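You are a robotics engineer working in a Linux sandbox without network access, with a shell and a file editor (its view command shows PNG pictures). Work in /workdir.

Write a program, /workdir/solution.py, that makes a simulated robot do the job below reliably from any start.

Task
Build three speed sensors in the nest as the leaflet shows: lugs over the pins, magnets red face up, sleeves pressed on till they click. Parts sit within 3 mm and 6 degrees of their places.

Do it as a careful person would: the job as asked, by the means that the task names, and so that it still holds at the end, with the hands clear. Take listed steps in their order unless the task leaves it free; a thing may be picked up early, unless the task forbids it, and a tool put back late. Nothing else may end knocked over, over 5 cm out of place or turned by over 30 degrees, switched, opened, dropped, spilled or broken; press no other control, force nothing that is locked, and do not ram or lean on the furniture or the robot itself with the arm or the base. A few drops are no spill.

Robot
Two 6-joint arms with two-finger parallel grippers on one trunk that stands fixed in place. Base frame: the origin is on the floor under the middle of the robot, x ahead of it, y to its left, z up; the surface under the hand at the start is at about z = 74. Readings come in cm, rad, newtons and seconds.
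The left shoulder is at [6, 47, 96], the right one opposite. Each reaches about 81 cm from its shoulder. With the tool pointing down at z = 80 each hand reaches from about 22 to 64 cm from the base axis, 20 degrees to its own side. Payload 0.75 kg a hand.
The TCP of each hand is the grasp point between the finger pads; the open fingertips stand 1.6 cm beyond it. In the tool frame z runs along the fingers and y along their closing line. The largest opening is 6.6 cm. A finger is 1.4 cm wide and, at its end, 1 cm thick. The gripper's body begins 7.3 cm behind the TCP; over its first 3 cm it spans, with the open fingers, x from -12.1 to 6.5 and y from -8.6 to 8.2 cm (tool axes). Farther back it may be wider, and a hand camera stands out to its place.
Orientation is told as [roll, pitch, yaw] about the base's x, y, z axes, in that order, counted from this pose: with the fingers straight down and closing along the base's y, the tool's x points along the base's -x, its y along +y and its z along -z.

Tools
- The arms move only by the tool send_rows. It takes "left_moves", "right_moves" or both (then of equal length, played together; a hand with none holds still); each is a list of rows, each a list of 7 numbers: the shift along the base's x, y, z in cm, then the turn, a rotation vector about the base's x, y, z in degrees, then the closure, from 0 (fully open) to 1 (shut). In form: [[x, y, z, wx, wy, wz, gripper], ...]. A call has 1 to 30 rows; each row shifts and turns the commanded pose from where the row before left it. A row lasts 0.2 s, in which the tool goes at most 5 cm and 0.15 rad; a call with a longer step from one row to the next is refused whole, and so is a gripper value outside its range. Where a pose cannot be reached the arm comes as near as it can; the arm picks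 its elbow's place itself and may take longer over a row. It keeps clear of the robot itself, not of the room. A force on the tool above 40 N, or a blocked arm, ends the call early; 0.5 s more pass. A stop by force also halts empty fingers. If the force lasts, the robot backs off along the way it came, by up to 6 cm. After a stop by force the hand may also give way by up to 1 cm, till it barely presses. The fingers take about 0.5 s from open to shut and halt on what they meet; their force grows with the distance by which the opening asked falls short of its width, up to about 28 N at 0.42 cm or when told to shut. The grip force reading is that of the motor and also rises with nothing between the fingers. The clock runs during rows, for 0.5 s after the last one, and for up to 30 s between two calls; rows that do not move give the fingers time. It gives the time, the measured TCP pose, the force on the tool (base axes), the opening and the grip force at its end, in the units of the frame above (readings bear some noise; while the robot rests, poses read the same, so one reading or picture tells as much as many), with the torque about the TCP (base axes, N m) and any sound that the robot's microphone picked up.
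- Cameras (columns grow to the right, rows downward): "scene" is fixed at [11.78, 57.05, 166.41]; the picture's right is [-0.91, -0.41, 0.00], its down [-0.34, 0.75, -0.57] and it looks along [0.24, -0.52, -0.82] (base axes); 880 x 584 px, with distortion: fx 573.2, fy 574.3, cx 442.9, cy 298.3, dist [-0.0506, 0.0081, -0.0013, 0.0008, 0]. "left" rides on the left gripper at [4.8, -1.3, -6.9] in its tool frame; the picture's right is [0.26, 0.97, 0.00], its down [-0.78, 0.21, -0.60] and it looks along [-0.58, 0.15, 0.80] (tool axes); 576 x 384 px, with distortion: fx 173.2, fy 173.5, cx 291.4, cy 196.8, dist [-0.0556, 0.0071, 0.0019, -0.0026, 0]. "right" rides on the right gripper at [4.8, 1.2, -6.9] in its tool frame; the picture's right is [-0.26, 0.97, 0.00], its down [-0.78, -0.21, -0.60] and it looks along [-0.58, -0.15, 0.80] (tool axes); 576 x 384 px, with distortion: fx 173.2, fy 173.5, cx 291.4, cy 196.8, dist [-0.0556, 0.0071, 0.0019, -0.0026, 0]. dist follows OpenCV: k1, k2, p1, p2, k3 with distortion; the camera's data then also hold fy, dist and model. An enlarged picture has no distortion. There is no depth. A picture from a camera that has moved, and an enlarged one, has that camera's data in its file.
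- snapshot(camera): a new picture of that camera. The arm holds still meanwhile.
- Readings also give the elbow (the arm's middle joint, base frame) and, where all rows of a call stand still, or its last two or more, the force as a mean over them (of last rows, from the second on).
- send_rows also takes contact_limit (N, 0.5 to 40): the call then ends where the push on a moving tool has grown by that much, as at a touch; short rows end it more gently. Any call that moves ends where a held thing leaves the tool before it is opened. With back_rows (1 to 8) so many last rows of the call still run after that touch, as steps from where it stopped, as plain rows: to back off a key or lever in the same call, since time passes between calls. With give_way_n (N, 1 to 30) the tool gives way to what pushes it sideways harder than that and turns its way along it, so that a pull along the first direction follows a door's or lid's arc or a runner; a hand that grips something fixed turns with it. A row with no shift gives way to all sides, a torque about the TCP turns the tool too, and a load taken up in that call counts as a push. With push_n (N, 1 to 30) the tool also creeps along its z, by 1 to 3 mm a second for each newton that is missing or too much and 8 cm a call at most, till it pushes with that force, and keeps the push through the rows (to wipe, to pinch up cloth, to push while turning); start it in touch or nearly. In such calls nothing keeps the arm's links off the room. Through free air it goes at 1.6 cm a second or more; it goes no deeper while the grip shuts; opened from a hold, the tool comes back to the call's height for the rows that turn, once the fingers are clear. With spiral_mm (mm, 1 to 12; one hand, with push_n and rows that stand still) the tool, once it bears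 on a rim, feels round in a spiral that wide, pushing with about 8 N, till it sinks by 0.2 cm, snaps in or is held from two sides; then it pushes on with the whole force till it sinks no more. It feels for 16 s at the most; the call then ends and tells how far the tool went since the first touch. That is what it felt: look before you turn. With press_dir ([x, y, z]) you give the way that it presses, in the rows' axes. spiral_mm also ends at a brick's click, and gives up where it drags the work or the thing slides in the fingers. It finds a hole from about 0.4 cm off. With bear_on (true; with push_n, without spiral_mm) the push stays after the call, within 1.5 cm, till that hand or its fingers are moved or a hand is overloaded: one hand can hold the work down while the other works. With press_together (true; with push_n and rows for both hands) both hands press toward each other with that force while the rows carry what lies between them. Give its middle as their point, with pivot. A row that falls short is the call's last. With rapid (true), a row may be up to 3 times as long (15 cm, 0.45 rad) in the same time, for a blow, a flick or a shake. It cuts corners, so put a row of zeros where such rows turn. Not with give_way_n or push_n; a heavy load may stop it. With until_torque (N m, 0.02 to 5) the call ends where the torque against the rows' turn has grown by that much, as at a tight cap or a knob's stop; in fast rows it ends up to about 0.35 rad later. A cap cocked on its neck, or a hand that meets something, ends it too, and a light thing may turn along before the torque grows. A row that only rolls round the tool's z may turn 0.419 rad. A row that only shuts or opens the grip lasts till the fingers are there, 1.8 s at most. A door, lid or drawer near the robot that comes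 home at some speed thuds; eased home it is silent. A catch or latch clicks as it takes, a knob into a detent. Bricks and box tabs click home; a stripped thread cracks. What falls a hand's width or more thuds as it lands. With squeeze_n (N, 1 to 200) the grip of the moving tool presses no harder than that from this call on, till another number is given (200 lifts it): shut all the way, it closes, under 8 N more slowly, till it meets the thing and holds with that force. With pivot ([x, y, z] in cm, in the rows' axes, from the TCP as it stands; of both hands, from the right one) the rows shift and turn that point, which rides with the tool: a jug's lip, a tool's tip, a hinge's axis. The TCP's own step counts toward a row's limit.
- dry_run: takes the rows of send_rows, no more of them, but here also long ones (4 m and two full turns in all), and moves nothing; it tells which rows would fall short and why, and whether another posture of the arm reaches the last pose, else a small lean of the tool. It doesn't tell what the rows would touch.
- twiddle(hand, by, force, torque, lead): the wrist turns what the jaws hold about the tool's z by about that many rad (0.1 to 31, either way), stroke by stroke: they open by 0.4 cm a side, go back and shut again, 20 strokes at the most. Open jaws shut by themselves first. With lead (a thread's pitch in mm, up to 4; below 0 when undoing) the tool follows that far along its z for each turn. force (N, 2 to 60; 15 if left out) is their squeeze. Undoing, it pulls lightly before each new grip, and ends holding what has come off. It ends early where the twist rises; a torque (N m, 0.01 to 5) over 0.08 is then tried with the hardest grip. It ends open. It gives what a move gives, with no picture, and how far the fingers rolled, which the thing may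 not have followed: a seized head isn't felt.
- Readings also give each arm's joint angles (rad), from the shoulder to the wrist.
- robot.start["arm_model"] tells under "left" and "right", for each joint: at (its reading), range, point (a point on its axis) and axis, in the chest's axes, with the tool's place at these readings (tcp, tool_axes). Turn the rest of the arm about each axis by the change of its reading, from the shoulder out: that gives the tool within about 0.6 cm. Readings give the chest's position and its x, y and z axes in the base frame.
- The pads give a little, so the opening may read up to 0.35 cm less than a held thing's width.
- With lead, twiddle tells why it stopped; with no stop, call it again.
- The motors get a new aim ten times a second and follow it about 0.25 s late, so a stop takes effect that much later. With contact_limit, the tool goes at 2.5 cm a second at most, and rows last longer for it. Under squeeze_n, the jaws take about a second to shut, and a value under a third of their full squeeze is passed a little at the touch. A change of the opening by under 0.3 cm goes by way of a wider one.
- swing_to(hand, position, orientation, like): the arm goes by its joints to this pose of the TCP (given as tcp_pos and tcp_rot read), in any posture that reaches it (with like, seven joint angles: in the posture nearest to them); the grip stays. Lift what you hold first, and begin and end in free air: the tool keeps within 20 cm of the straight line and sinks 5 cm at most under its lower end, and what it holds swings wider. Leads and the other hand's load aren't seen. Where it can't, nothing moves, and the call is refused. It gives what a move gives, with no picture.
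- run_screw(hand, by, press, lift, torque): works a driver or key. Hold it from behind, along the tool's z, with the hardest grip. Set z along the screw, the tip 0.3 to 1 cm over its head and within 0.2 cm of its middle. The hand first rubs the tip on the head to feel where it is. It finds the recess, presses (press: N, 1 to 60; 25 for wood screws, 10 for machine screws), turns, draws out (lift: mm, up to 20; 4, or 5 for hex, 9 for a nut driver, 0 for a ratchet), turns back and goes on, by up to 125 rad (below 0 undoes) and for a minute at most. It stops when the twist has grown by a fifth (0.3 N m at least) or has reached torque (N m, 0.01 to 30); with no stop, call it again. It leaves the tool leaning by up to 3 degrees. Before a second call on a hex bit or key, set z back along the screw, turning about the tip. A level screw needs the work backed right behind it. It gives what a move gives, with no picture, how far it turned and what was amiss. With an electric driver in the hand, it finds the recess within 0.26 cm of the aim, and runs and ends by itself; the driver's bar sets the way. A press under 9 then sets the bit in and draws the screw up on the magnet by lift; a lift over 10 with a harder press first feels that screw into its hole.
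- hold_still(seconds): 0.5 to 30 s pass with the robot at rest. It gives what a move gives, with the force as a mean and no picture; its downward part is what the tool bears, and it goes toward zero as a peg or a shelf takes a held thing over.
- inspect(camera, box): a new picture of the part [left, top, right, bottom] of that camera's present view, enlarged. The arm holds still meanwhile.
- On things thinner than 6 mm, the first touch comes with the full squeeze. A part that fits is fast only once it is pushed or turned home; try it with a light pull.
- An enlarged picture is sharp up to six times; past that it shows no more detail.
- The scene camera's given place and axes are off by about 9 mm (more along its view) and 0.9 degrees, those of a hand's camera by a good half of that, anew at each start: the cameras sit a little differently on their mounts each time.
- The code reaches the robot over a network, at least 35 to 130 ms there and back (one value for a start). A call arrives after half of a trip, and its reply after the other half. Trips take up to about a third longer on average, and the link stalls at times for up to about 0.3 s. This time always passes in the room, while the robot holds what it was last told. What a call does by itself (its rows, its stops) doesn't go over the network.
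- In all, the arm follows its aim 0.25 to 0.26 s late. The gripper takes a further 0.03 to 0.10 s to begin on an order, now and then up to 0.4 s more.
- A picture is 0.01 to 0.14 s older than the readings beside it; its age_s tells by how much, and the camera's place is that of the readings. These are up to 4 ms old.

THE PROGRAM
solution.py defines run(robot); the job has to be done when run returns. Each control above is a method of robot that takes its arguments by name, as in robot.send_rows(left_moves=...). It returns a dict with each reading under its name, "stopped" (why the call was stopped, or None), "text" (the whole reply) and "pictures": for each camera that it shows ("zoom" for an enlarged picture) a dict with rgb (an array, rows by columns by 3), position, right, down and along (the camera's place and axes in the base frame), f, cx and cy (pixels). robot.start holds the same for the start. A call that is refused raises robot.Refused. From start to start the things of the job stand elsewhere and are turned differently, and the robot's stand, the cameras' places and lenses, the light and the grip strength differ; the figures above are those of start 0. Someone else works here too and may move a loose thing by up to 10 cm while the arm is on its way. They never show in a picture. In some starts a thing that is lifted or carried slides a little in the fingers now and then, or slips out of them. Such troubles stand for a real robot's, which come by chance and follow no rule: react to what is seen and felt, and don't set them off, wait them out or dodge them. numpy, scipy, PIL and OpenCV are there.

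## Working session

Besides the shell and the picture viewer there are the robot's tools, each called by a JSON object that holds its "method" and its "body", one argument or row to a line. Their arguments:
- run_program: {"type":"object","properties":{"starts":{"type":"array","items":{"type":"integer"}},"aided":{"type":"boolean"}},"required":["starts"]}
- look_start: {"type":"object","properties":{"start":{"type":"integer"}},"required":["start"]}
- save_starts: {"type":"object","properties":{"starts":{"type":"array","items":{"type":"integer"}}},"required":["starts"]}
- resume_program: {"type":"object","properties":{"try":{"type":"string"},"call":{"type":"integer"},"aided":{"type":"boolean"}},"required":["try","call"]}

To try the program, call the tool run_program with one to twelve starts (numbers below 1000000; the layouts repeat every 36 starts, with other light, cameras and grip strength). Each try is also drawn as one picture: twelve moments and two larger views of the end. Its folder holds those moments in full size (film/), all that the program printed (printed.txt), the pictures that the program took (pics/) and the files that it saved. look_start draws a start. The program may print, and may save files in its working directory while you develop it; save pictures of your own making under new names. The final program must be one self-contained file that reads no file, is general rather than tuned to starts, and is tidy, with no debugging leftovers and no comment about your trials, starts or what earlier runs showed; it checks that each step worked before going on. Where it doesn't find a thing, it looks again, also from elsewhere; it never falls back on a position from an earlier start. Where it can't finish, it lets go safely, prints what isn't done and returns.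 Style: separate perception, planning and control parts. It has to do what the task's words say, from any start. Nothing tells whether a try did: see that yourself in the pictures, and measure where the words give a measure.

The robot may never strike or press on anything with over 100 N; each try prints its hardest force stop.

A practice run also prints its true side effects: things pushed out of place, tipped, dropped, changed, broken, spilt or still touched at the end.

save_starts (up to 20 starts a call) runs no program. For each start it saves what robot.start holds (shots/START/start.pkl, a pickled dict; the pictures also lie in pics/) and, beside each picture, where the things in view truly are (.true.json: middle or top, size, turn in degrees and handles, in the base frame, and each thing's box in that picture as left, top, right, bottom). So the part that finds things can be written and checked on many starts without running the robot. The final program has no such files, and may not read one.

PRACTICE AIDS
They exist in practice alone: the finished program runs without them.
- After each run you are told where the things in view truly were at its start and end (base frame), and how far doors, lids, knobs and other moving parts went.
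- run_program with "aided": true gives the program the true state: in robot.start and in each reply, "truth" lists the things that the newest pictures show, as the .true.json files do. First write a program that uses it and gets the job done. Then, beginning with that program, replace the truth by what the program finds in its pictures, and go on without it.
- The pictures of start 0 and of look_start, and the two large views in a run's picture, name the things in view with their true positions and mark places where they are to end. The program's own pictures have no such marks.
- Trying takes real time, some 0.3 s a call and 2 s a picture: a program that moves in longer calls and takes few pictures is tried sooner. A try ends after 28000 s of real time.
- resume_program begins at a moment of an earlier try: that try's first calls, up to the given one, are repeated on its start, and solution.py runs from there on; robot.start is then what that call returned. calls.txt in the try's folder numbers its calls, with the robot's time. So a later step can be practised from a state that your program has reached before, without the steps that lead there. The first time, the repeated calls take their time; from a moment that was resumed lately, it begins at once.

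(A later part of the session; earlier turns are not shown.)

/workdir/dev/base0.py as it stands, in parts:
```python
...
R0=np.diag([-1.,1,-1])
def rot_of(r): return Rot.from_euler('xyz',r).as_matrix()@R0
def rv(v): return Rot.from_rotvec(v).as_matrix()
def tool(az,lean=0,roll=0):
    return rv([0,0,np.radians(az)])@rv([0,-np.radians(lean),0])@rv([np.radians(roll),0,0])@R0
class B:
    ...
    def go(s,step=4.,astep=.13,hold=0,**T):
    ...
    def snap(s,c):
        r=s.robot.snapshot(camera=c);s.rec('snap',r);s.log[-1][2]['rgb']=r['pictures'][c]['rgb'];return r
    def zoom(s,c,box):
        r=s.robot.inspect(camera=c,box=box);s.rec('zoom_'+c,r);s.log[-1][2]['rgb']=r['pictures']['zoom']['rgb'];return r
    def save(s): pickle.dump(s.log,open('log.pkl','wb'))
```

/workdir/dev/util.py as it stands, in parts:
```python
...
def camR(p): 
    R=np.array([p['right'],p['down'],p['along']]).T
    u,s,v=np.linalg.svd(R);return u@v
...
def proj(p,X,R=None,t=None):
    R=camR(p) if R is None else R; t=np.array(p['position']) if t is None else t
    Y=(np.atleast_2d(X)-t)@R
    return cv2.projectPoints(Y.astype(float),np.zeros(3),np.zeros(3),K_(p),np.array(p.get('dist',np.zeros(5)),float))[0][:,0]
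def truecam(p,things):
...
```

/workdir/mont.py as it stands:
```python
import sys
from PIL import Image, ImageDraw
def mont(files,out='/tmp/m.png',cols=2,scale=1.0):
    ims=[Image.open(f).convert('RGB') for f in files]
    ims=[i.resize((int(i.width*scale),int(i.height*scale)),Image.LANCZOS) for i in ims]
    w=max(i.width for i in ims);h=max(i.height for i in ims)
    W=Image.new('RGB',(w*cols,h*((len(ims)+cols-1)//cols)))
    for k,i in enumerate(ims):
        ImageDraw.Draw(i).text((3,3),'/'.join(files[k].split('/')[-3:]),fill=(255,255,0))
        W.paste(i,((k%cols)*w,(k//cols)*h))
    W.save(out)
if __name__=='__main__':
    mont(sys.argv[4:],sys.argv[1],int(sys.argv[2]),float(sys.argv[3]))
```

```bash
cd /workdir/dev; cat > kin.py <<'E'
from util import *
from base0 import *
FL=np.array([[0,0,1],[0,1,0],[-1,0,0.]])
def chain(q,sg):
    "internal convention: q0 yaw about +z, q3,q5 roll about +x"
    P=[];A=[]
    p=np.array([6,47.*sg,96]);R=rv([0,0,q[0]]);P.append(p);A.append(R[:,2])
    R=R@rv([0,q[1],0]);P.append(p);A.append(R[:,1]);p=p+R@[6,0,30]
    R=R@rv([0,q[2]-np.pi/2+np.pi/2*0,0])@rv([0,0,0]);P.append(p);A.append(R[:,1]);p=p+R@[30,0,0]
    R=R@rv([q[3],0,0]);P.append(p);A.append(R[:,0])
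    R=R@rv([0,q[4],0]);P.append(p);A.append(R[:,1])
    R=R@rv([q[5],0,0]);P.append(p);A.append(R[:,0])
    return p+R@[20,0,0],R@FL,np.array(P),np.array(A)
def conv(j,sg): 
    q=np.delete(j,2).astype(float);q[[0,3,5]]*=-sg;return q
def jac(q,sg):
    p,R,P,A=chain(q,sg);return np.r_[np.cross(A,p-P).T,A.T]
def ik(p,R,q,sg):
    q=q.copy()
    for i in range(20):
        a,b,_,_=chain(q,sg);e=np.r_[p-a,Rot.from_matrix(R@b.T).as_rotvec()]
        q+=np.linalg.solve(jac(q,sg),e)
        if np.abs(e).max()<1e-7:break
    return q
E
cat > a3.py <<'E'
from kin import *
for s in (0,10,13):
    log=pickle.load(open(f'../runs/005_start{s}/log.pkl','rb'))
    for h,sg in(('left',1),('right',-1)):
        Q=[];C=[]
        for k,c,d in log:
            if k in('move','start'):
                q=ik(np.array(d[h+'_tcp_pos']),rot_of(d[h+'_tcp_rot']),conv(d[h+'_joint angles'],sg),sg)
                Q.append(q);C.append(ik(*c[h],q,sg))
        Q=np.array(Q);C=np.array(C);E=(Q-C)[1:];dq=np.diff(Q,axis=0)
        print(s,h,'q',Q[5])
        for j in range(6):
            m=np.abs(dq[:,j])>0.006
            big=(np.arange(len(E))%3==0)
            o=[]
            for mm in (m&big,m&~big):
                if mm.sum()<4: continue
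                A=np.c_[np.ones(mm.sum()),-np.sign(dq[mm,j])]
                x=np.linalg.lstsq(A,E[mm,j],rcond=None)[0]
                o.append(f"n{mm.sum():3d} sag {x[0]*1e3:6.1f} fr {x[1]*1e3:5.1f} res {np.std(A@x-E[mm,j])*1e3:4.1f}")
            print('  ',j,' | '.join(o))
        if s==0 and sg==1:
            for i in range(24): print(np.round(Q[i+1,1:3],2),np.round(dq[i]*1e3),np.round(E[i]*1e3,1))
E
python3 a3.py
```

```text
0 left q [-0.557  0.112  1.926  0.035  1.027 -0.478]
   0 n 30 sag    4.9 fr   2.5 res  6.0 | n 46 sag    5.6 fr   3.4 res  6.1
   1 n 29 sag   -7.1 fr  17.6 res  8.3 | n 36 sag   -3.7 fr  17.9 res  9.3
   2 n 30 sag    2.1 fr  12.5 res 10.2 | n 47 sag    2.7 fr   7.8 res  9.9
   3 n 30 sag  -11.8 fr   3.4 res  8.1 | n 48 sag  -13.3 fr   5.1 res  8.9
   4 n 30 sag   12.1 fr   8.3 res  9.8 | n 50 sag   12.6 fr   6.1 res 11.0
   5 n 30 sag    6.5 fr  -0.6 res  7.7 | n 57 sag    7.5 fr   4.5 res 10.6
[0.08 1.99] [ 820. -414.  958. -145. -415.  348.] [ -9.9 -10.2   6.1  -3.4   9.   -9. ]
[0.08 2.  ] [-3. -0. 16. 11. -6. -2.] [ 3.5 -2.  -2.1 -9.1 17.7  3.5]
[0.03 2.05] [-32. -43.  52. -33. -17. -30.] [-0.1 -1.7 -0.4 -2.5 10.4 -3.3]
[0.11 1.94] [-432.   77. -114.  238. -178.   71.] [  5.8 -33.8  15.5 -19.6  13.5   6.5]
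[0.11 1.93] [ 36.   3. -14. -35.   7.  80.] [  0.3 -29.1   9.6 -11.7   9.6   8.4]
[0.11 1.95] [-11.   1.  27.  -1. -52. -15.] [  7.5 -31.6   0.7 -17.5  13.6  17.8]
[0.04 2.08] [ -29.  -72.  126.  150.   14. -200.] [ 10.8  -1.6  -3.3 -18.6   6.7  20.9]
[0.04 2.08] [17. -1.  1.  2.  1.  8.] [ -1.4 -27.1  10.6  -6.8  11.1   8.7]
[0.04 2.11] [-29.  -0.  30.  24. -39. -62.] [ 13.5 -19.7   0.8 -25.3  10.7  33.7]
[0.07 1.99] [-221.   28. -116. -142.   84.  617.] [ 11.2 -30.   11.  -18.2  12.8  18.6]
[0.18 1.91] [ 17. 116. -88. -49.  32.  76.] [  2.2 -31.3  15.6 -13.9   9.    9.8]
[0.09 2.01] [-10. -99. 102.  22. -61. -23.] [ 14.5  12.1 -13.1 -33.   25.5  36. ]
[0.59 0.99] [  229.   501. -1014.     8.   858.  -232.] [  2.8 -15.2   3.4 -15.    4.2   7.5]
[0.55 1.14] [   4.  -36.  144.   34. -120.   -8.] [  4.5  29.6 -14.9 -19.1  15.   10. ]
[0.64 0.92] [  12.   92. -220.  -23.  136.   16.] [ -1.  -14.9   9.   -7.9  -1.4  -4.4]
[0.3  1.44] [-249. -346.  527.  124. -293.  513.] [ 10.2  31.  -28.4 -25.   29.9   9.1]
[0.29 1.45] [-40.  -9.   4.  71.  -4. -43.] [  9.4  33.7 -18.8 -28.2  26.5  20.6]
[0.3  1.39] [ 50.  14. -63. -67.   4.  98.] [  2.8  -5.1 -13.1 -15.6  23.7   5.2]
[-0.27  2.21] [ 401. -567.  820. -387. -452.  151.] [  5.1  14.3 -25.7 -16.   38.5   7.2]
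[-0.3   2.22] [-18. -32.  17. -20. -25. -18.] [ 14.7   8.6 -22.7 -14.5  41.3  15.9]
[-0.27  2.22] [ 10.  32.  -1.  15. -10.   9.] [ 11.4 -21.7  -8.4 -25.6  44.9  13.7]
[0.62 1.07] [ -236.   886. -1150.   186.   675.   -91.] [ 13.2 -15.2  11.5 -23.1   5.1  -0.3]
[0.66 1.02] [-24.  40. -47.  19. -12. -21.] [ 13.5  -8.    1.5 -22.7  19.2   7.7]
[0.75 0.87] [  25.   90. -159.   22.  108.   83.] [  7.7  -8.    3.6 -23.6  12.2  -0.3]
0 right q [ 0.418 -0.241  2.187 -0.142  1.17   0.29 ]
   0 n 30 sag  -11.0 fr   4.4 res  5.7 | n 43 sag   -9.4 fr   4.9 res  5.3
   1 n 30 sag   -3.8 fr  15.2 res  8.7 | n 40 sag   -2.6 fr  17.0 res  8.0
   2 n 30 sag    8.1 fr  13.1 res  8.7 | n 53 sag    8.1 fr  11.5 res  7.7
   3 n 29 sag   12.8 fr   1.5 res  7.0 | n 49 sag   12.9 fr   3.9 res  7.6
   4 n 30 sag    1.9 fr   5.9 res  8.1 | n 54 sag    1.8 fr   5.7 res  7.4
   5 n 30 sag  -16.0 fr   1.1 res  9.9 | n 48 sag  -15.8 fr   5.1 res 11.1
10 left q [-0.557  0.118  1.923  0.035  1.024 -0.476]
   0 n 30 sag    4.7 fr   2.8 res  5.1 | n 48 sag    5.3 fr   3.2 res  5.4
   1 n 29 sag   -5.1 fr  15.0 res  7.9 | n 35 sag   -0.7 fr  16.0 res  9.6
   2 n 30 sag   -1.1 fr  10.5 res  9.1 | n 45 sag   -2.1 fr   7.3 res 11.4
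   3 n 29 sag  -12.1 fr   3.3 res  7.8 | n 51 sag  -13.6 fr   4.6 res  9.0
   4 n 30 sag   12.7 fr   8.6 res  9.6 | n 48 sag   13.4 fr   7.6 res 11.8
   5 n 30 sag    7.0 fr   0.1 res  6.7 | n 56 sag    6.8 fr   5.5 res 10.6
10 right q [ 0.422 -0.234  2.177 -0.146  1.172  0.292]
   0 n 30 sag   -8.4 fr   3.0 res  4.7 | n 43 sag   -7.6 fr   4.2 res  4.9
   1 n 30 sag   -1.3 fr  14.8 res  9.5 | n 41 sag    0.8 fr  16.8 res  8.8
   2 n 30 sag    1.6 fr  12.1 res  6.3 | n 51 sag    1.9 fr  10.6 res  6.2
   3 n 30 sag   10.2 fr   1.3 res  7.0 | n 47 sag   10.5 fr   5.0 res  7.2
   4 n 30 sag    5.2 fr   5.5 res  6.1 | n 56 sag    5.8 fr   6.8 res  5.9
   5 n 29 sag   -9.2 fr   3.3 res  9.1 | n 49 sag  -10.7 fr   4.8 res 10.6
13 left q [-0.558  0.122  1.933  0.042  1.015 -0.48 ]
   0 n 29 sag    5.5 fr   3.1 res  4.3 | n 45 sag    6.3 fr   3.2 res  4.7
   1 n 29 sag   -5.4 fr  15.2 res 11.1 | n 35 sag   -1.6 fr  17.6 res  7.7
   2 n 29 sag    9.5 fr  12.0 res 10.3 | n 47 sag    8.2 fr   8.2 res 10.3
   3 n 29 sag   -9.8 fr   4.2 res  6.7 | n 49 sag  -11.5 fr   4.8 res  7.4
   4 n 30 sag    4.8 fr   8.2 res  9.4 | n 49 sag    5.8 fr   6.3 res  9.9
   5 n 30 sag    7.5 fr   0.1 res  7.5 | n 55 sag    7.7 fr   4.4 res  9.4
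13 right q [ 0.42  -0.238  2.184 -0.139  1.162  0.29 ]
   0 n 30 sag  -10.3 fr   5.1 res  5.2 | n 44 sag   -9.7 fr   4.7 res  4.4
   1 n 30 sag   -1.2 fr  14.2 res  9.3 | n 38 sag    0.8 fr  16.0 res 10.0
   2 n 30 sag   -5.5 fr  10.5 res  7.0 | n 52 sag   -6.3 fr   9.8 res  7.6
   3 n 29 sag   12.6 fr   1.2 res  8.0 | n 48 sag   12.8 fr   4.5 res  8.6
   4 n 30 sag   10.1 fr   5.3 res  7.1 | n 55 sag   10.8 fr   6.0 res  7.7
   5 n 29 sag  -12.9 fr   2.8 res  9.4 | n 50 sag  -14.6 fr   5.6 res 11.1
```

```bash
cd /workdir/dev; cat > a3.py <<'E'
from kin import *
def grav(q,sg):
    p,R,P,A=chain(q,sg);z=np.array([0,0,-1.])
    coms=[(P[1]+P[2])/2,(P[2]+P[4])/2,P[4]+R[:,2]*10]
    out=np.zeros((3,6))
    for k,(c,n) in enumerate(zip(coms,(2,4,6))):
        for j in range(n): out[k,j]=np.cross(c-P[j],z)@A[j]/30
    return out
for s in (0,10,13):
    log=pickle.load(open(f'../runs/005_start{s}/log.pkl','rb'))
    for h,sg in(('left',1),('right',-1)):
        Q=[];C=[];JI=[];G=[];RR=[]
        for k,c,d in log:
            if k in('move','start'):
                q=ik(np.array(d[h+'_tcp_pos']),rot_of(d[h+'_tcp_rot']),conv(d[h+'_joint angles'],sg),sg)
                Q.append(q);C.append(ik(*c[h],q,sg));JI.append(np.linalg.inv(jac(C[-1],sg)));G.append(grav(q,sg));RR.append(c[h][1])
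        Q=np.array(Q);C=np.array(C);E=(Q-C)[1:];dq=np.diff(Q,axis=0);JI=np.array(JI)[1:];G=np.array(G)[1:];RR=np.array(RR)[1:]
        m=np.abs(dq)>0.01
        def res(x):
            off=np.einsum('nij,nj->ni',JI,np.c_[np.tile(x[:3],(len(E),1)),RR@x[3:6]])
            g=G.sum(1)
            return E-off+np.sign(dq)*(x[6:12]+x[18:24]*np.abs(g))-x[12:18]*g
        r=least_squares(lambda x:np.r_[(res(x)*m).ravel(),x[12:]*.1],np.zeros(24),loss='soft_l1',f_scale=.002)
        x=r.x;e=res(x)
        print(s,h,'start',log[0][2][h+'_tcp_rot'],'off',x[:3],R0@x[3:6],'\n  fr',x[6:12]*1e3,'sag',x[12:18]*1e3,'frg',x[18:]*1e3,'\n  res',np.array([1.48*np.median(np.abs(e[m[:,j],j])) for j in range(6)])*1e3, 'g',G.sum(1).mean(0))
        if s==0 and sg==1:
            for i in range(30): print(np.round(Q[i+1,1:3],2),np.round(dq[i]*1e3),np.round(e[i]*1e3,1))
E
python3 a3.py
```

```text
0 left start [0.01, 0.007, -0.002] off [-0.123  0.009  1.077] [-0.018 -0.013  0.001] 
  fr [ 4.041 11.709 -8.694  3.948  4.506  5.312] sag [ 0.     8.343  4.129 25.76  22.385  0.   ] frg [-0.     3.701 12.902 14.371  4.156  0.   ] 
  res [2.323 4.245 5.189 3.191 3.716 4.312] g [ 0.     2.335  1.385  0.004 -0.027 -0.   ]
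[0.08 1.99] [ 820. -414.  958. -145. -415.  348.] [ -9.6 -12.1   6.4  -2.7  -5.7  -4. ]
[0.08 2.  ] [-3. -0. 16. 11. -6. -2.] [-4.2 -3.  -2.1  0.5  2.7 -2.5]
[0.03 2.05] [-32. -43.  52. -33. -17. -30.] [-7.3 -0.7  0.4 -3.3 -5.9 -7.1]
[0.11 1.94] [-432.   77. -114.  238. -178.   71.] [-1.7 -0.5 -2.1 -3.2  0.8  1.4]
[0.11 1.93] [ 36.   3. -14. -35.   7.  80.] [ 0.3  3.5 -7.6 -2.8  5.2  3.1]
[0.11 1.95] [-11.   1.  27.  -1. -52. -15.] [-0.5  2.  -0.  -8.5  0.2  1.4]
[0.04 2.08] [ -29.  -72.  126.  150.   14. -200.] [ 4.1 -1.4 -2.7 -2.1  0.8  2.8]
[0.04 2.08] [17. -1.  1.  2.  1.  8.] [ -0.3 -26.8  10.3  10.    5.8   1.2]
[0.04 2.11] [-29.  -0.  30.  24. -39. -62.] [  7.3 -17.9  -0.4  -9.1  -3.5  15.5]
[0.07 1.99] [-221.   28. -116. -142.   84.  617.] [ 0.2  1.2 -0.  -1.4  1.   5.3]
[0.18 1.91] [ 17. 116. -88. -49.  32.  76.] [-0.6 -1.6  2.5  2.2 -1.2 -1.1]
[0.09 2.01] [-10. -99. 102.  22. -61. -23.] [ 3.   4.9 -6.8 -6.7  3.4 10.4]
[0.59 0.99] [  229.   501. -1014.     8.   858.  -232.] [ 3.2  3.1 -8.8  1.6  4.8  1.9]
[0.55 1.14] [   4.  -36.  144.   34. -120.   -8.] [ 4.8  2.8 -9.3 -2.5  5.7  1.7]
[0.64 0.92] [  12.   92. -220.  -23.  136.   16.] [-0.8  3.1 -4.5  0.7 -0.   0.9]
[0.3  1.44] [-249. -346.  527.  124. -293.  513.] [-1.   2.7 -6.6  0.5  4.4  1.8]
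[0.29 1.45] [-40.  -9.   4.  71.  -4. -43.] [-1.4  5.7  4.  -2.1  2.   0.4]
[0.3  1.39] [ 50.  14. -63. -67.   4.  98.] [-0.3  7.7 -9.6  0.9  6.1 -2. ]
[-0.27  2.21] [ 401. -567.  820. -387. -452.  151.] [-5.5  9.  -5.6 -0.1 -1.7 -4.6]
[-0.3   2.22] [-18. -32.  17. -20. -25. -18.] [-4.   4.  -2.5  1.4  1.2 -6.4]
[-0.27  2.22] [ 10.  32.  -1.  15. -10.   9.] [ 1.3  6.9 -9.1  0.1  5.2  1.2]
[0.62 1.07] [ -236.   886. -1150.   186.   675.   -91.] [ 2.5 -3.   6.9 -0.  -7.  -6.9]
[0.66 1.02] [-24.  40. -47.  19. -12. -21.] [ 3.   4.6 -4.7  0.4 -1.4  0.2]
[0.75 0.87] [  25.   90. -159.   22.  108.   83.] [ 5.3  1.1  1.8  0.2 -1.4  4.7]
[0.33 1.67] [ -320.  -421.   801.    33.  -556. -1547.] [ 0.4 -5.5 -0.7  0.8  3.4  1.2]
[0.29 1.73] [ 22. -38.  64.   5. -49.  33.] [-2.1 -7.5  4.   5.5 -1.4  0.5]
[0.29 1.66] [-15.   1. -71.   2.  43. -16.] [ 0.4 13.7 -2.2 -3.8  0.5  4.8]
[0.2  1.84] [ -64.  -89.  184.   21. -120.  889.] [ 1.6 -1.  -0.7  3.2 -1.4  1.7]
[0.19 1.86] [ -3. -11.  13. -29.  18.  83.] [ 0.6 -1.9 -1.9 -2.  -0.4  2.9]
[0.19 1.85] [ 21.   0.  -3.  -2. -27. -34.] [-1.1 14.8 -8.7 -5.   9.1 -0.8]
0 right start [-0.009, 0.007, 0.0] off [ 0.046 -0.126  0.774] [ 0.017 -0.016  0.002] 
  fr [  4.454   9.409 -18.797   3.27    4.28    5.674] sag [ 0.     8.567  5.521 20.977 35.677 -0.   ] frg [-0.     4.45  21.827 -4.387  7.243  0.   ] 
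  res [3.133 3.252 4.738 2.212 4.177 4.215] g [ 0.     2.285  1.385 -0.005 -0.033 -0.   ]
10 left start [0.01, 0.007, 0.0] off [-0.056 -0.077  0.983] [-0.019 -0.011  0.001] 
  fr [ 4.071  7.284 16.195  3.33   5.681  5.59 ] sag [-0.     7.406  4.136 34.594 -1.524  0.   ] frg [ 0.     4.603 -5.936 17.563 10.432  0.   ] 
  res [2.912 2.723 4.213 3.076 3.5   4.188] g [ 0.     2.342  1.386  0.004 -0.027  0.   ]
10 right start [-0.006, 0.01, 0.002] off [ 0.121 -0.041  0.829] [ 0.013 -0.016 -0.   ] 
  fr [ 3.08   6.548 -6.824  3.953  6.006  5.484] sag [-0.     8.255  6.279  8.929 36.227  0.   ] frg [-0.     5.451 12.496  4.289 -8.612  0.   ] 
  res [3.557 3.023 5.411 2.593 4.499 4.987] g [ 0.     2.292  1.387 -0.005 -0.033  0.   ]
13 left start [0.009, 0.005, 0.0] off [-0.106  0.104  0.726] [-0.015 -0.009  0.002] 
  fr [  3.809  10.103 -12.429   3.975   4.925   5.418] sag [-0.     7.413  4.743 33.326 20.349 -0.   ] frg [ 0.     4.023 15.642 11.034 -1.023  0.   ] 
  res [2.661 3.003 5.002 2.956 4.896 4.057] g [ 0.     2.336  1.381  0.004 -0.028  0.   ]
13 right start [-0.008, 0.01, 0.0] off [0.255 0.005 1.055] [ 0.017 -0.019  0.001] 
  fr [ 4.093  4.99  -4.909  3.502  4.876  6.284] sag [-0.     7.903  6.703 15.452 21.668 -0.   ] frg [-0.     5.838 10.576  1.889 13.018  0.   ] 
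  res [2.709 3.405 5.582 2.972 4.238 3.816] g [ 0.     2.297  1.39  -0.005 -0.032 -0.   ]
```

```bash
cd /workdir/dev; cat > a4.py <<'E'
from kin import *
ALL={}
for s in (0,10,13):
    log=pickle.load(open(f'../runs/005_start{s}/log.pkl','rb'))
    for h,sg in(('left',1),('right',-1)):
        D=[];last=None
        for k,c,d in log:
            if k in('move','start'): prev=last;last=d
            if k=='snap' and h in d['pictures']:
                p=dict(d['pictures'][h]);p['rgb']=d['rgb']
                th=d['truth'];th=th[h] if isinstance(th,dict) and h in th else th
                if isinstance(th,dict): th=th['things']
                X=[];U=[]
                for t in th:
                    if 'box' in t and 'board' not in t['name'] and 'head' not in t['name']:
                        b=t['box']
                        if b[0]>0 and b[1]>0 and b[2]<575 and b[3]<383: X.append(t['centre']);U.append([(b[0]+b[2])/2,(b[1]+b[3])/2])
                q=ik(np.array(last[h+'_tcp_pos']),rot_of(last[h+'_tcp_rot']),conv(last[h+'_joint angles'],sg),sg)
                dq=q-conv(prev[h+'_joint angles'],sg)
                r=truecam(p,th)
                D.append((q,dq,p,np.array(X),np.array(U),r))
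                if r is not None and s==10 and r[4]>=6 and len(D)<18:
                    Rt=rot_of(last[h+'_tcp_rot']);pt=np.array(last[h+'_tcp_pos'])
                    dR=r[0]@camR(p).T
                    tcp=r[1]+dR@(pt-p['position'])
                    print(h,np.round(q,2),'rot(tool)',np.round(np.degrees(Rt.T@r[2][:3]),1),'dtcp',np.round(tcp-pt,1),'dcam tool',np.round(Rt.T@r[2][3:],1),r[4])
        ALL[s,h]=D
pickle.dump(ALL,open('cal1.pkl','wb'))
print(str(d['truth'])[:300])
E
python3 a4.py
```

```text
[{'name': 'sensor head', 'centre': [53.4, 39.4, 77.2], 'size': [3.0, 4.6, 6.5], 'yaw': 58.0, 'tilt': 0, 'foot_top_z': [74.0, 80.5]}, {'name': 'seal ring', 'centre': [37.5, -2.3, 74.4], 'size': [2.7, 2.7, 0.8], 'yaw': -111.0, 'tilt': 0, 'foot_top_z': [74.0, 74.8]}, {'name': 'ring magnet', 'centre': [
```

```bash
cd /workdir; ls runs/005_start10/pics | head -20; ls runs/005_start10/pics | grep -c true; python3 - <<'E'
import pickle
log=pickle.load(open('runs/005_start10/log.pkl','rb'))
for i in (0,1,2,3): print(log[i][0],len(log[i][2].get('truth',[])),[k for k in log[i][2]][:40] if i==2 else '', sum('box' in t for t in log[i][2].get('truth',[])))
print(log[2][2]['pictures'])
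E
python3 mont.py /tmp/m.png 3 1 $(ls runs/005_start10/pics/*left.png | sed -n '2,4p') $(ls runs/005_start10/pics/*right.png | sed -n '2,4p')
```

```text
000_left.json
000_left.png
000_right.json
000_right.png
000_scene.json
000_scene.png
002_left.json
002_left.png
003_right.json
003_right.png
008_left.json
008_left.png
009_right.json
009_right.png
013_left.json
013_left.png
014_right.json
014_right.png
019_left.json
019_left.png
0
start 16  0
move 16  0
snap 16 ['stopped', 'taken', 'truth', 'pictures', 'rgb'] 0
snap 16  0
{'left': {'position': array([35.15, 37.84, 99.57]), 'right': array([-0.7056,  0.7084,  0.0209]), 'down': array([0.6461, 0.6308, 0.4297]), 'along': array([ 0.2913,  0.3168, -0.9027]), 'f': 173.2, 'cx': 291.4, 'cy': 196.8, 'fy': 173.5, 'dist': array([-0.0556,  0.0071,  0.0019, -0.0026,  0.    ]), 'model': 'radial', 'age_s': 0.116, 'rgb': (384, 576, 3)}}
```

View /tmp/m.png

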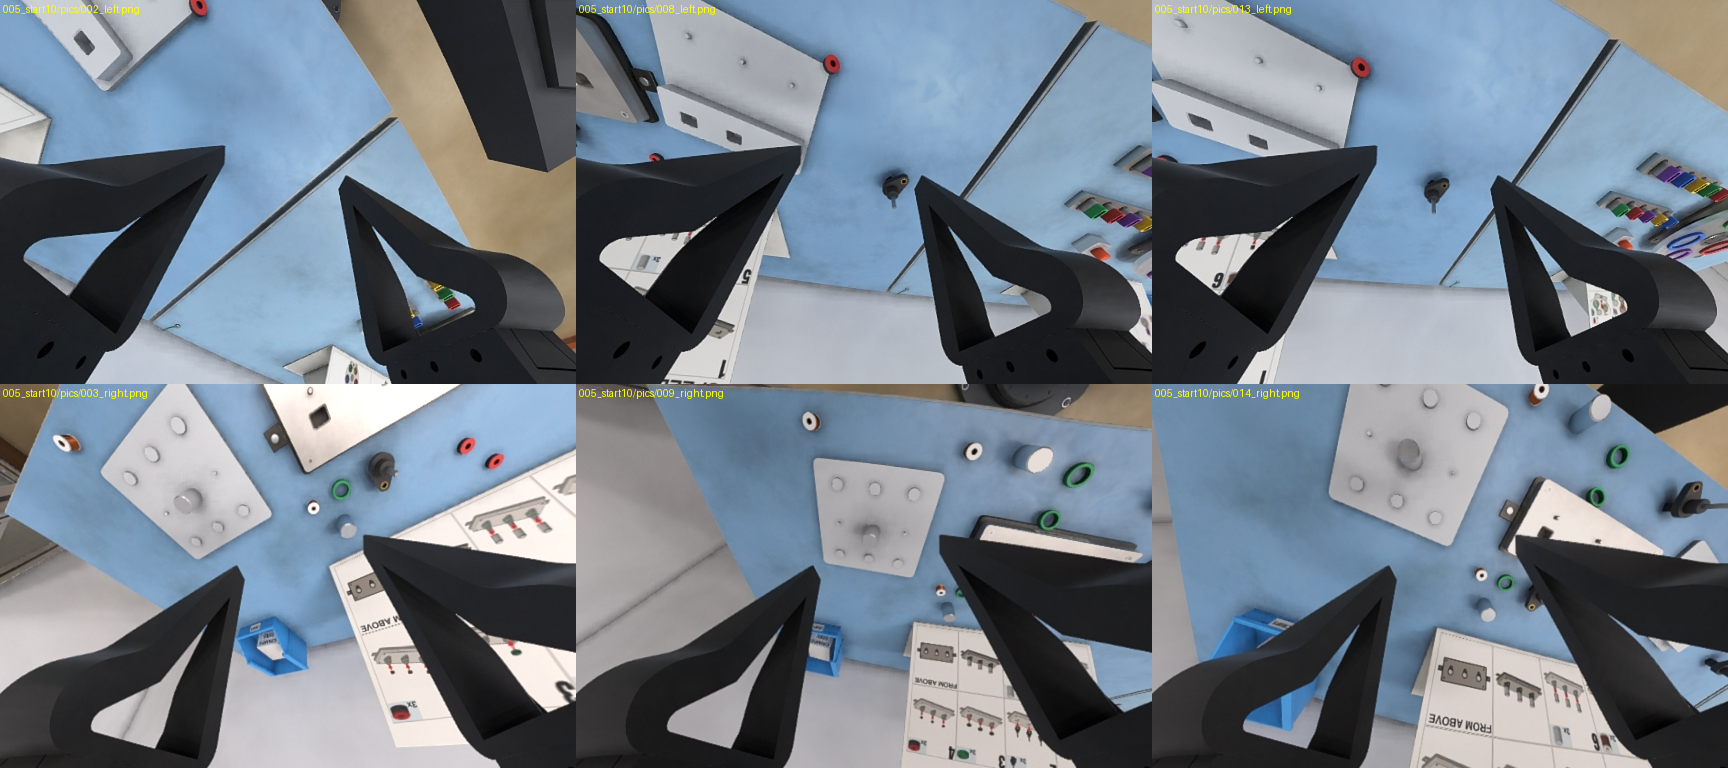

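```bash
cd /workdir; cat dev/base0.py - > solution.py <<'E'
def aim(b,h,X,rad):
    p=np.array(b.r[h+'_tcp_pos']);R=rot_of(b.r[h+'_tcp_rot']);sg=1 if h=='left' else -1
    C=np.array([[.26*sg,.97,0],[-.78,.21*sg,-.6],[-.58,.15*sg,.8]])
    Y=C@(R.T@(X-p)-[4.8,-1.25*sg,-6.9]);u=291+173*Y[0]/Y[2];v=197+173*Y[1]/Y[2];w=max(32,173*rad/Y[2])
    w=min(w,190);u=np.clip(u,1.5*w,576-1.5*w);v=np.clip(v,w,384-w)
    return [int(u-1.5*w),int(v-w),int(u+1.5*w),int(v+w)]
def run(robot):
    b=B(robot);rng=np.random.default_rng(2)
    N=np.array([40.,2,76.5])
    park={'left':(np.array([30,40.,100]),tool(0)),'right':(np.array([30,-40.,100]),tool(0))}
    b.go(**park)
    for h,sg in(('left',1),('right',-1)):
        b.go(**{h:(np.array([40,sg*8.,90]),tool(-30*sg,10))})
        for i in range(22):
            az=-sg*rng.uniform(0,80);lean=rng.uniform(8,35)
            p=np.array([rng.uniform(41,47),2+rng.uniform(-6,4)*-sg,rng.uniform(84,92)])
            b.go(hold=1,**{h:(p,tool(az,lean,rng.uniform(-8,8)))})
            b.zoom(h,aim(b,h,N,10))
        b.go(**{h:(np.array([40,sg*20.,92]),tool(0,0))})
        for g in (0,.3,.6,.8,1):
            b.g[h]=g;b.go(hold=3,**{h:b.cmd[h]});b.snap(h);b.zoom(h,[196,110,388,238])
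        b.g[h]=0
        for t in robot.start['truth']:
            c=np.array(t['centre'])
            if (h,t['name'],round(c[0])) in[('left','sensor head',56),('left','ring magnet',47),('right','copper coil',27),('right','sensor sleeve',27),('right','seal ring',30)] and abs(c[1])>12 and not (t['name']=='sensor head' and c[1]<20):
                for az,lean in((0,0),(40,10),(-40,25),(0,35)):
                    b.go(**{h:(np.r_[b.cmd[h][0][:2],87],b.cmd[h][1])})
                    b.go(hold=1,**{h:(np.r_[c[:2],t['foot_top_z'][1]+5],tool(az,lean))})
                    b.zoom(h,aim(b,h,c,4.5 if 'head' in t['name'] else 3))
                b.go(**{h:(np.r_[b.cmd[h][0][:2],90],b.cmd[h][1])})
        b.go(**{h:park[h]})
    b.save()
E
```

```text
(no output)
```

{"method": "run_program", "body": {
  "starts": [0],
  "aided": true
}}

```text
start 0: the program ran to its end; ended at 192 s after 190 calls; force stops 0; side effects: none; picture: runs/006_start0/film.png
truly, at the start (base frame, cm): sensor head middle [56.1, 39.6, 77.2], turned 117.0 degrees; seal ring middle [57.5, -6.5, 74.4], turned -167.0 degrees; ring magnet middle [47.3, 41.6, 74.4], turned -155.0 degrees; copper coil middle [27.1, -39.4, 74.8], turned 85.0 degrees; sensor head middle [55.7, 15.2, 77.2], turned 30.0 degrees; seal ring middle [30.2, -13.0, 74.4], turned -173.0 degrees; ring magnet middle [48.5, -5.2, 74.4], turned 179.0 degrees; copper coil middle [52.8, 7.5, 74.8], turned -8.0 degrees; sensor head middle [27.9, 39.0, 77.2], turned 88.0 degrees; seal ring middle [29.7, -1.5, 74.4], turned 157.0 degrees; ring magnet middle [32.6, 27.5, 75.2], turned 139.0 degrees; copper coil middle [55.1, -1.3, 74.8], turned -89.0 degrees; sensor sleeve middle [26.8, -22.1, 75.8], turned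 98.0 degrees; sensor sleeve middle [37.8, -12.9, 75.8], turned -88.0 degrees; sensor sleeve middle [50.0, -9.7, 75.8], turned -36.0 degrees; coil kit board middle [39.5, -25.5, 74.6], turned -90.0 degrees
truly, at the end (base frame, cm): sensor head middle [56.1, 39.6, 77.2], turned 117.0 degrees; seal ring middle [57.5, -6.5, 74.4], turned -167.0 degrees; ring magnet middle [47.3, 41.6, 74.4], turned -155.0 degrees; copper coil middle [26.0, -46.6, 74.8], turned 88.0 degrees; sensor head middle [55.7, 15.2, 77.2], turned 30.0 degrees; seal ring middle [30.2, -13.0, 74.4], turned -173.0 degrees; ring magnet middle [48.5, -5.2, 74.4], turned 179.0 degrees; copper coil middle [52.8, 7.5, 74.8], turned -8.0 degrees; sensor head middle [27.9, 39.0, 77.2], turned 88.0 degrees; seal ring middle [29.7, -1.5, 74.4], turned 157.0 degrees; ring magnet middle [32.6, 27.5, 75.2], turned 139.0 degrees; copper coil middle [55.1, -1.3, 74.8], turned -89.0 degrees; sensor sleeve middle [26.8, -22.1, 75.8], turned 98.0 degrees; sensor sleeve middle [37.8, -12.9, 75.8], turned -88.0 degrees; sensor sleeve middle [50.0, -9.7, 75.8], turned -36.0 degrees; head kit board middle [39.5, 29.5, 75.2], turned -90.0 degrees
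```

```bash
cd /workdir; Z=($(ls runs/006_start0/pics/*zoom.png)); echo ${#Z[@]}; python3 mont.py /tmp/m.png 3 1 ${Z[0]} ${Z[1]} ${Z[2]} ${Z[22]} ${Z[24]} ${Z[26]} ${Z[@]:27:6}; python3 mont.py /tmp/m2.png 4 0.8 ${Z[@]:33:2} ${Z[@]:62:12}
```

```text
74
```

View /tmp/m.png

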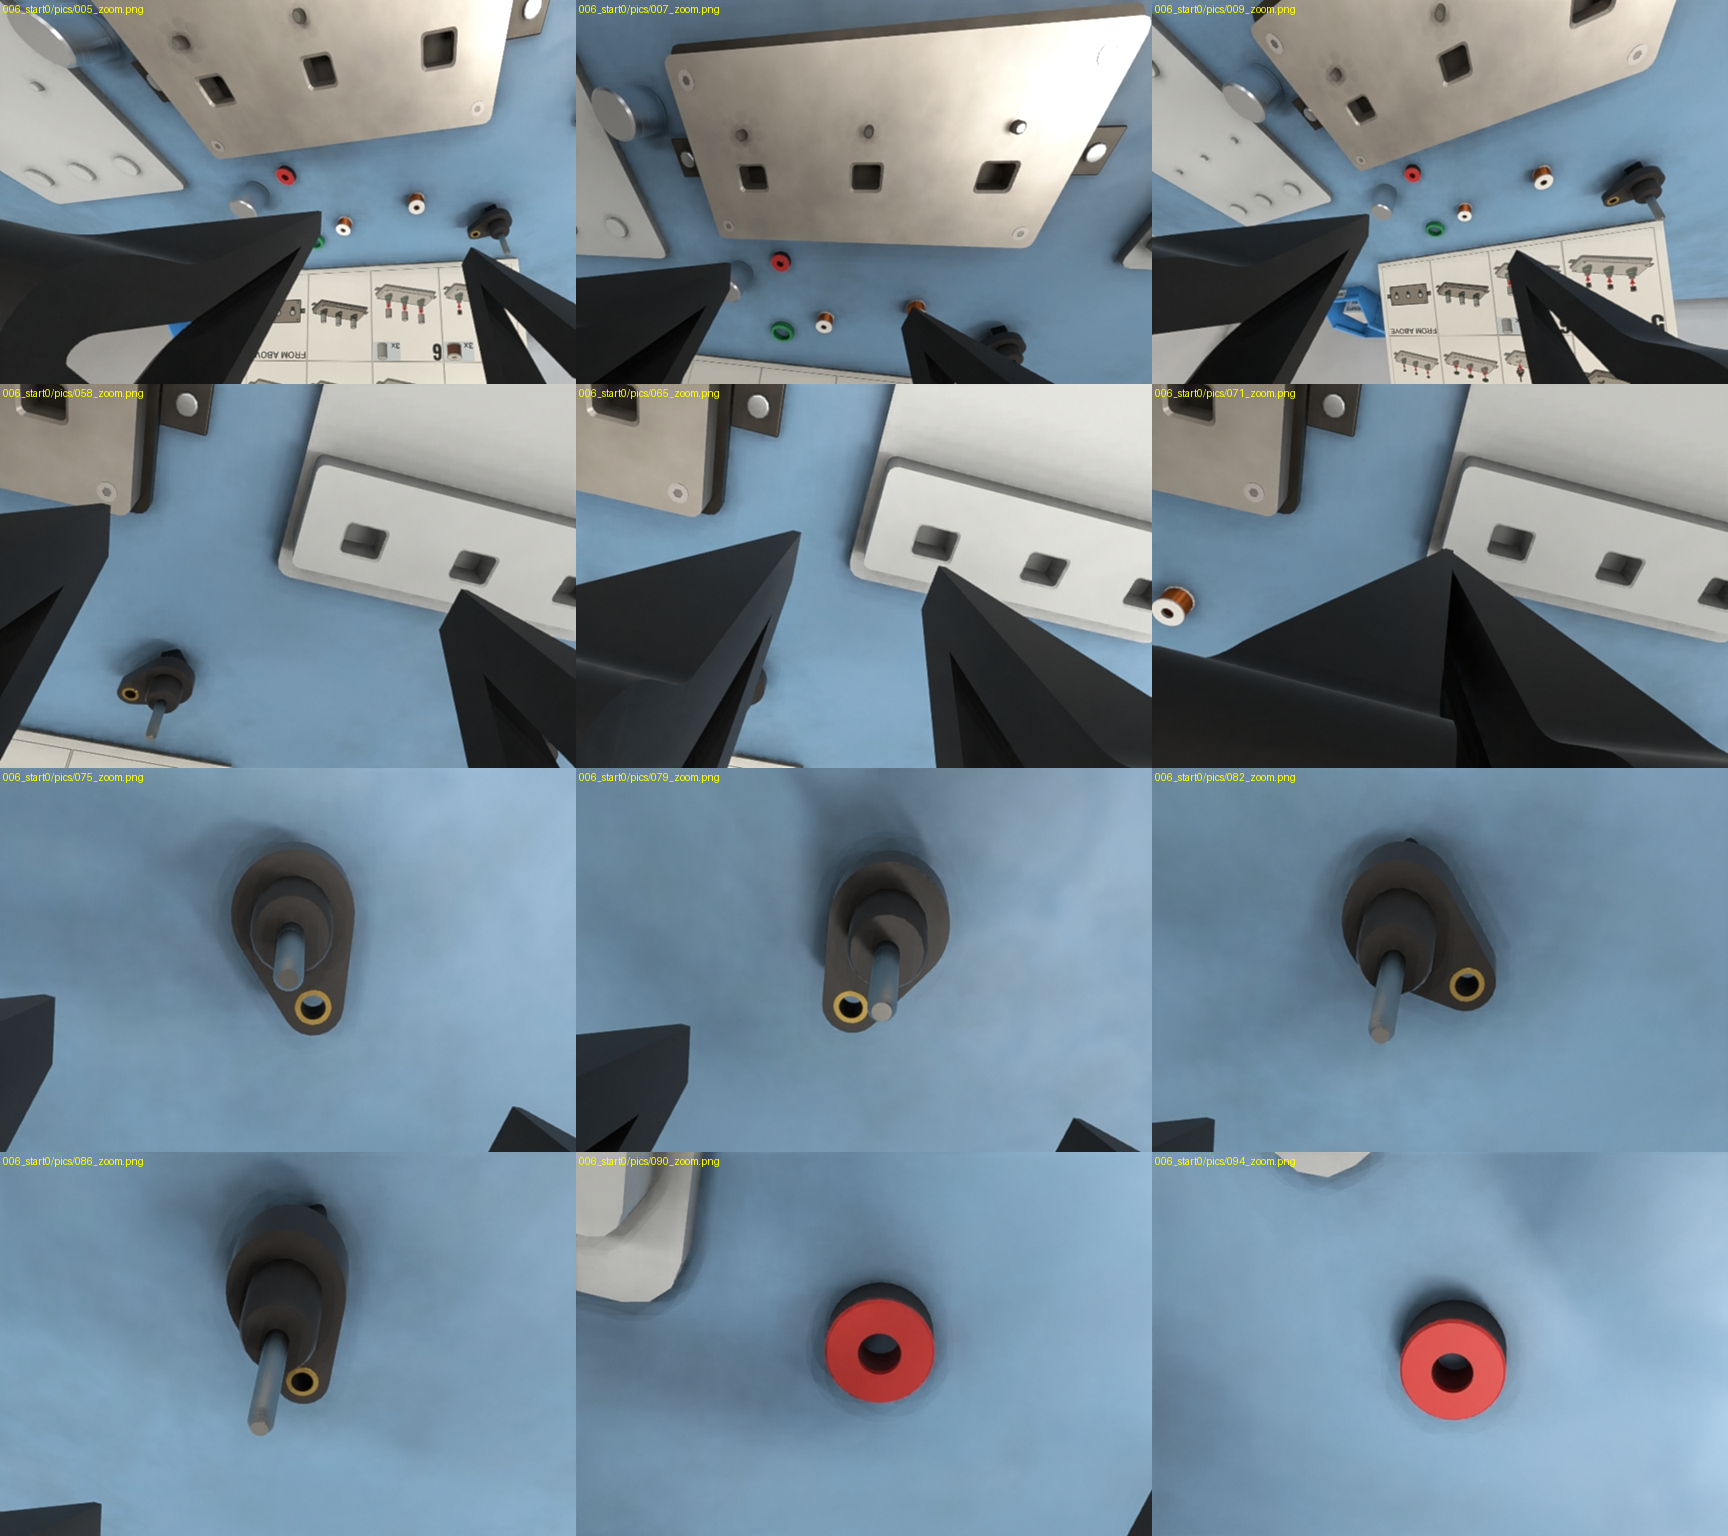

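View /tmp/m2.png

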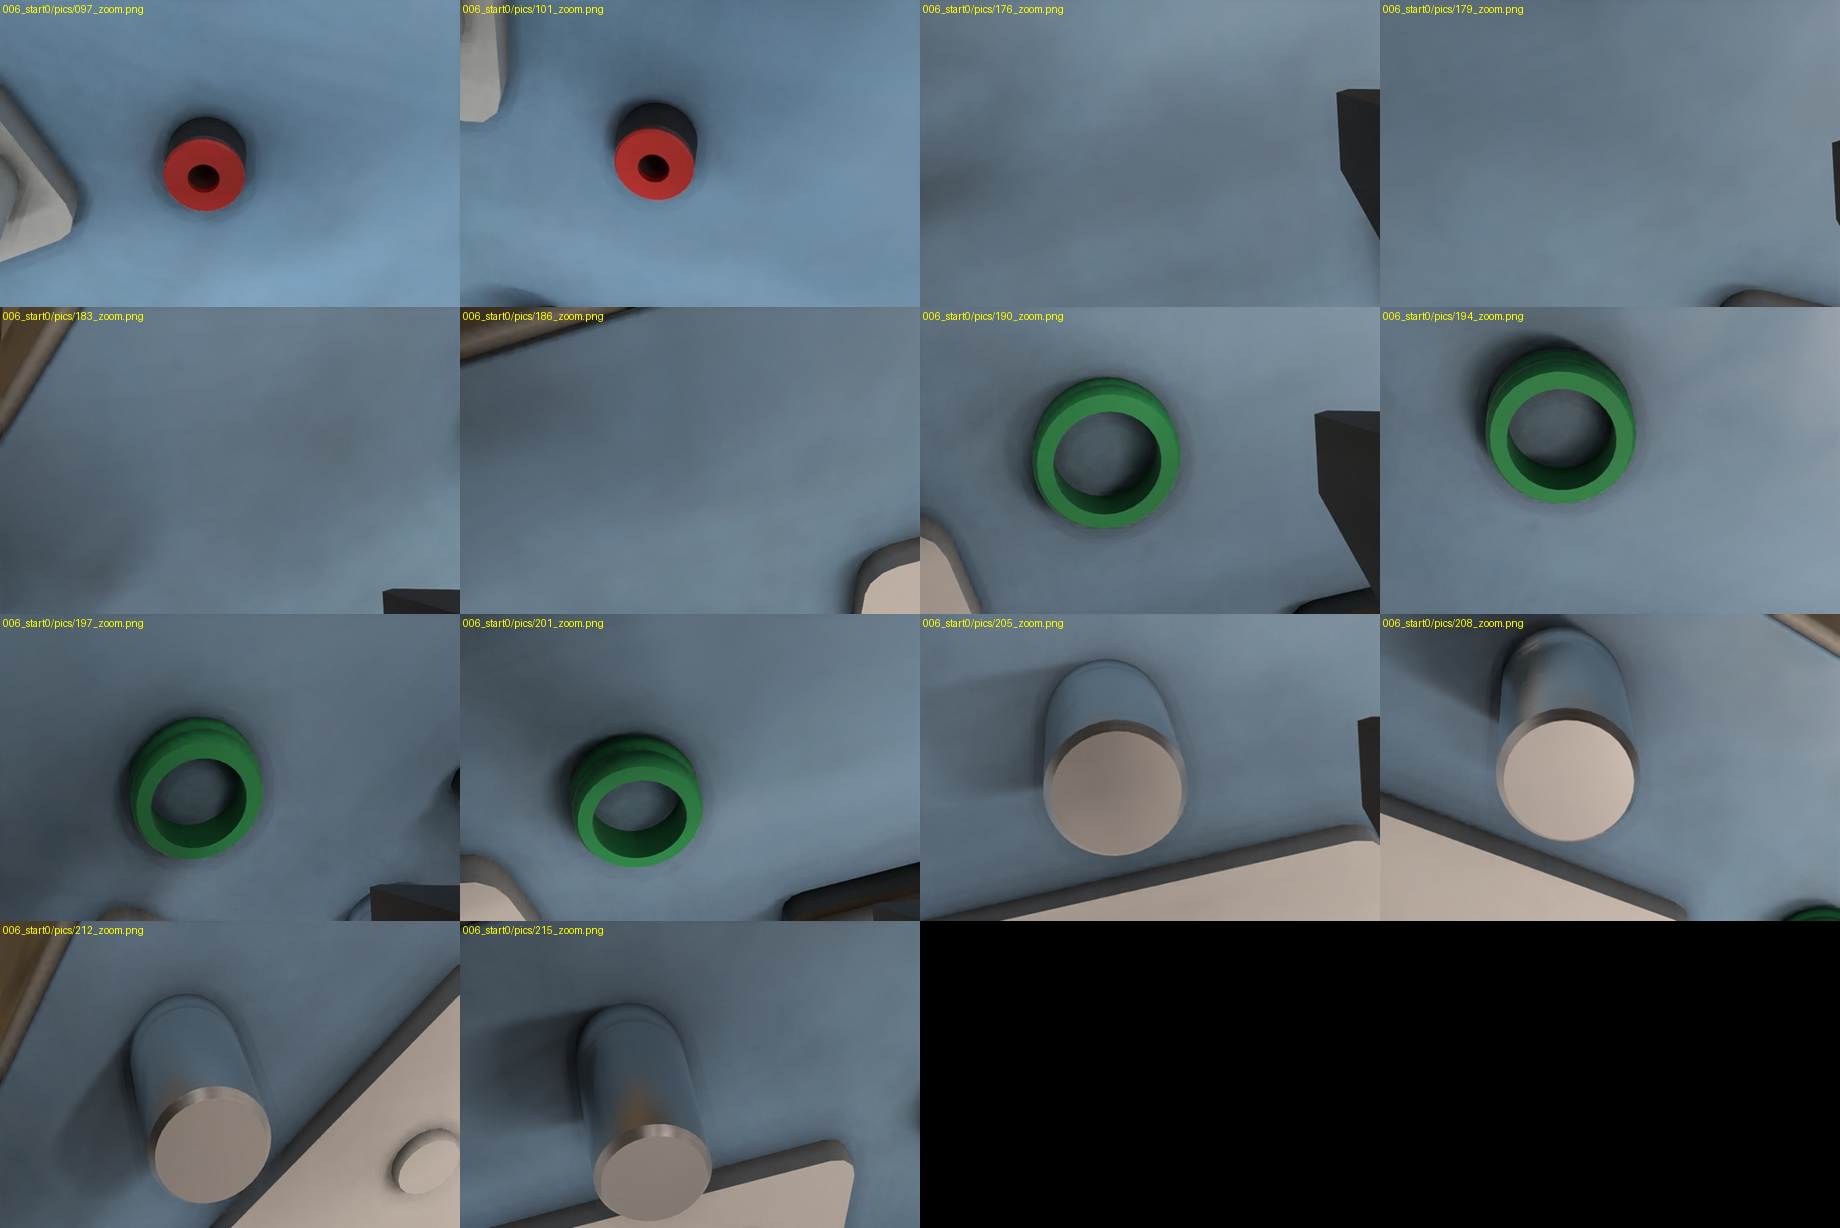

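```bash
cd /workdir/dev; cat > a5.py <<'E'
from util import *
from PIL import Image
def zoomcam(run,n,s,c):
    st=pickle.load(open(f'../shots/{s}/start.pkl','rb'))
    r=truecam(st['pictures'][c],json.load(open(f'../shots/{s}/pics/000_{c}.true.json'))['things'])
    p=json.load(open(f'../runs/{run}/pics/{n:03d}_zoom.json'));p['rgb']=np.array(Image.open(f'../runs/{run}/pics/{n:03d}_zoom.png').convert('RGB'))
    return p,r[0],r[1]
if __name__=='__main__':
  T=[]
  for (run,n,s,c,N) in (('002_start0',7,0,'left',(40,2)),('003_start4',9,4,'scene',(45,-8))):
    p,R,t=zoomcam(run,n,s,c)
    k=.025
    xs=np.arange(7,-7,-k)+N[0];ys=np.arange(14,-14,-k)+N[1]
    G=np.stack(np.meshgrid(xs,ys,indexing='ij'),-1).reshape(-1,2)
    uv=proj(p,np.c_[G,np.full(len(G),76.6)],R,t).reshape(len(xs),len(ys),2).astype(np.float32)
    im=cv2.remap(p['rgb'],uv[...,0],uv[...,1],cv2.INTER_CUBIC)
    for i in range(0,im.shape[0],40): im[i,::4]=(255,255,0)
    for i in range(0,im.shape[1],40): im[::4,i]=(255,255,0)
    im[280,::2]=(255,0,0);im[::2,560]=(255,0,0)
    T.append(im)
  Image.fromarray(np.vstack(T)).save('/tmp/m.png')
E
python3 a5.py
```

```text
(no output)
```

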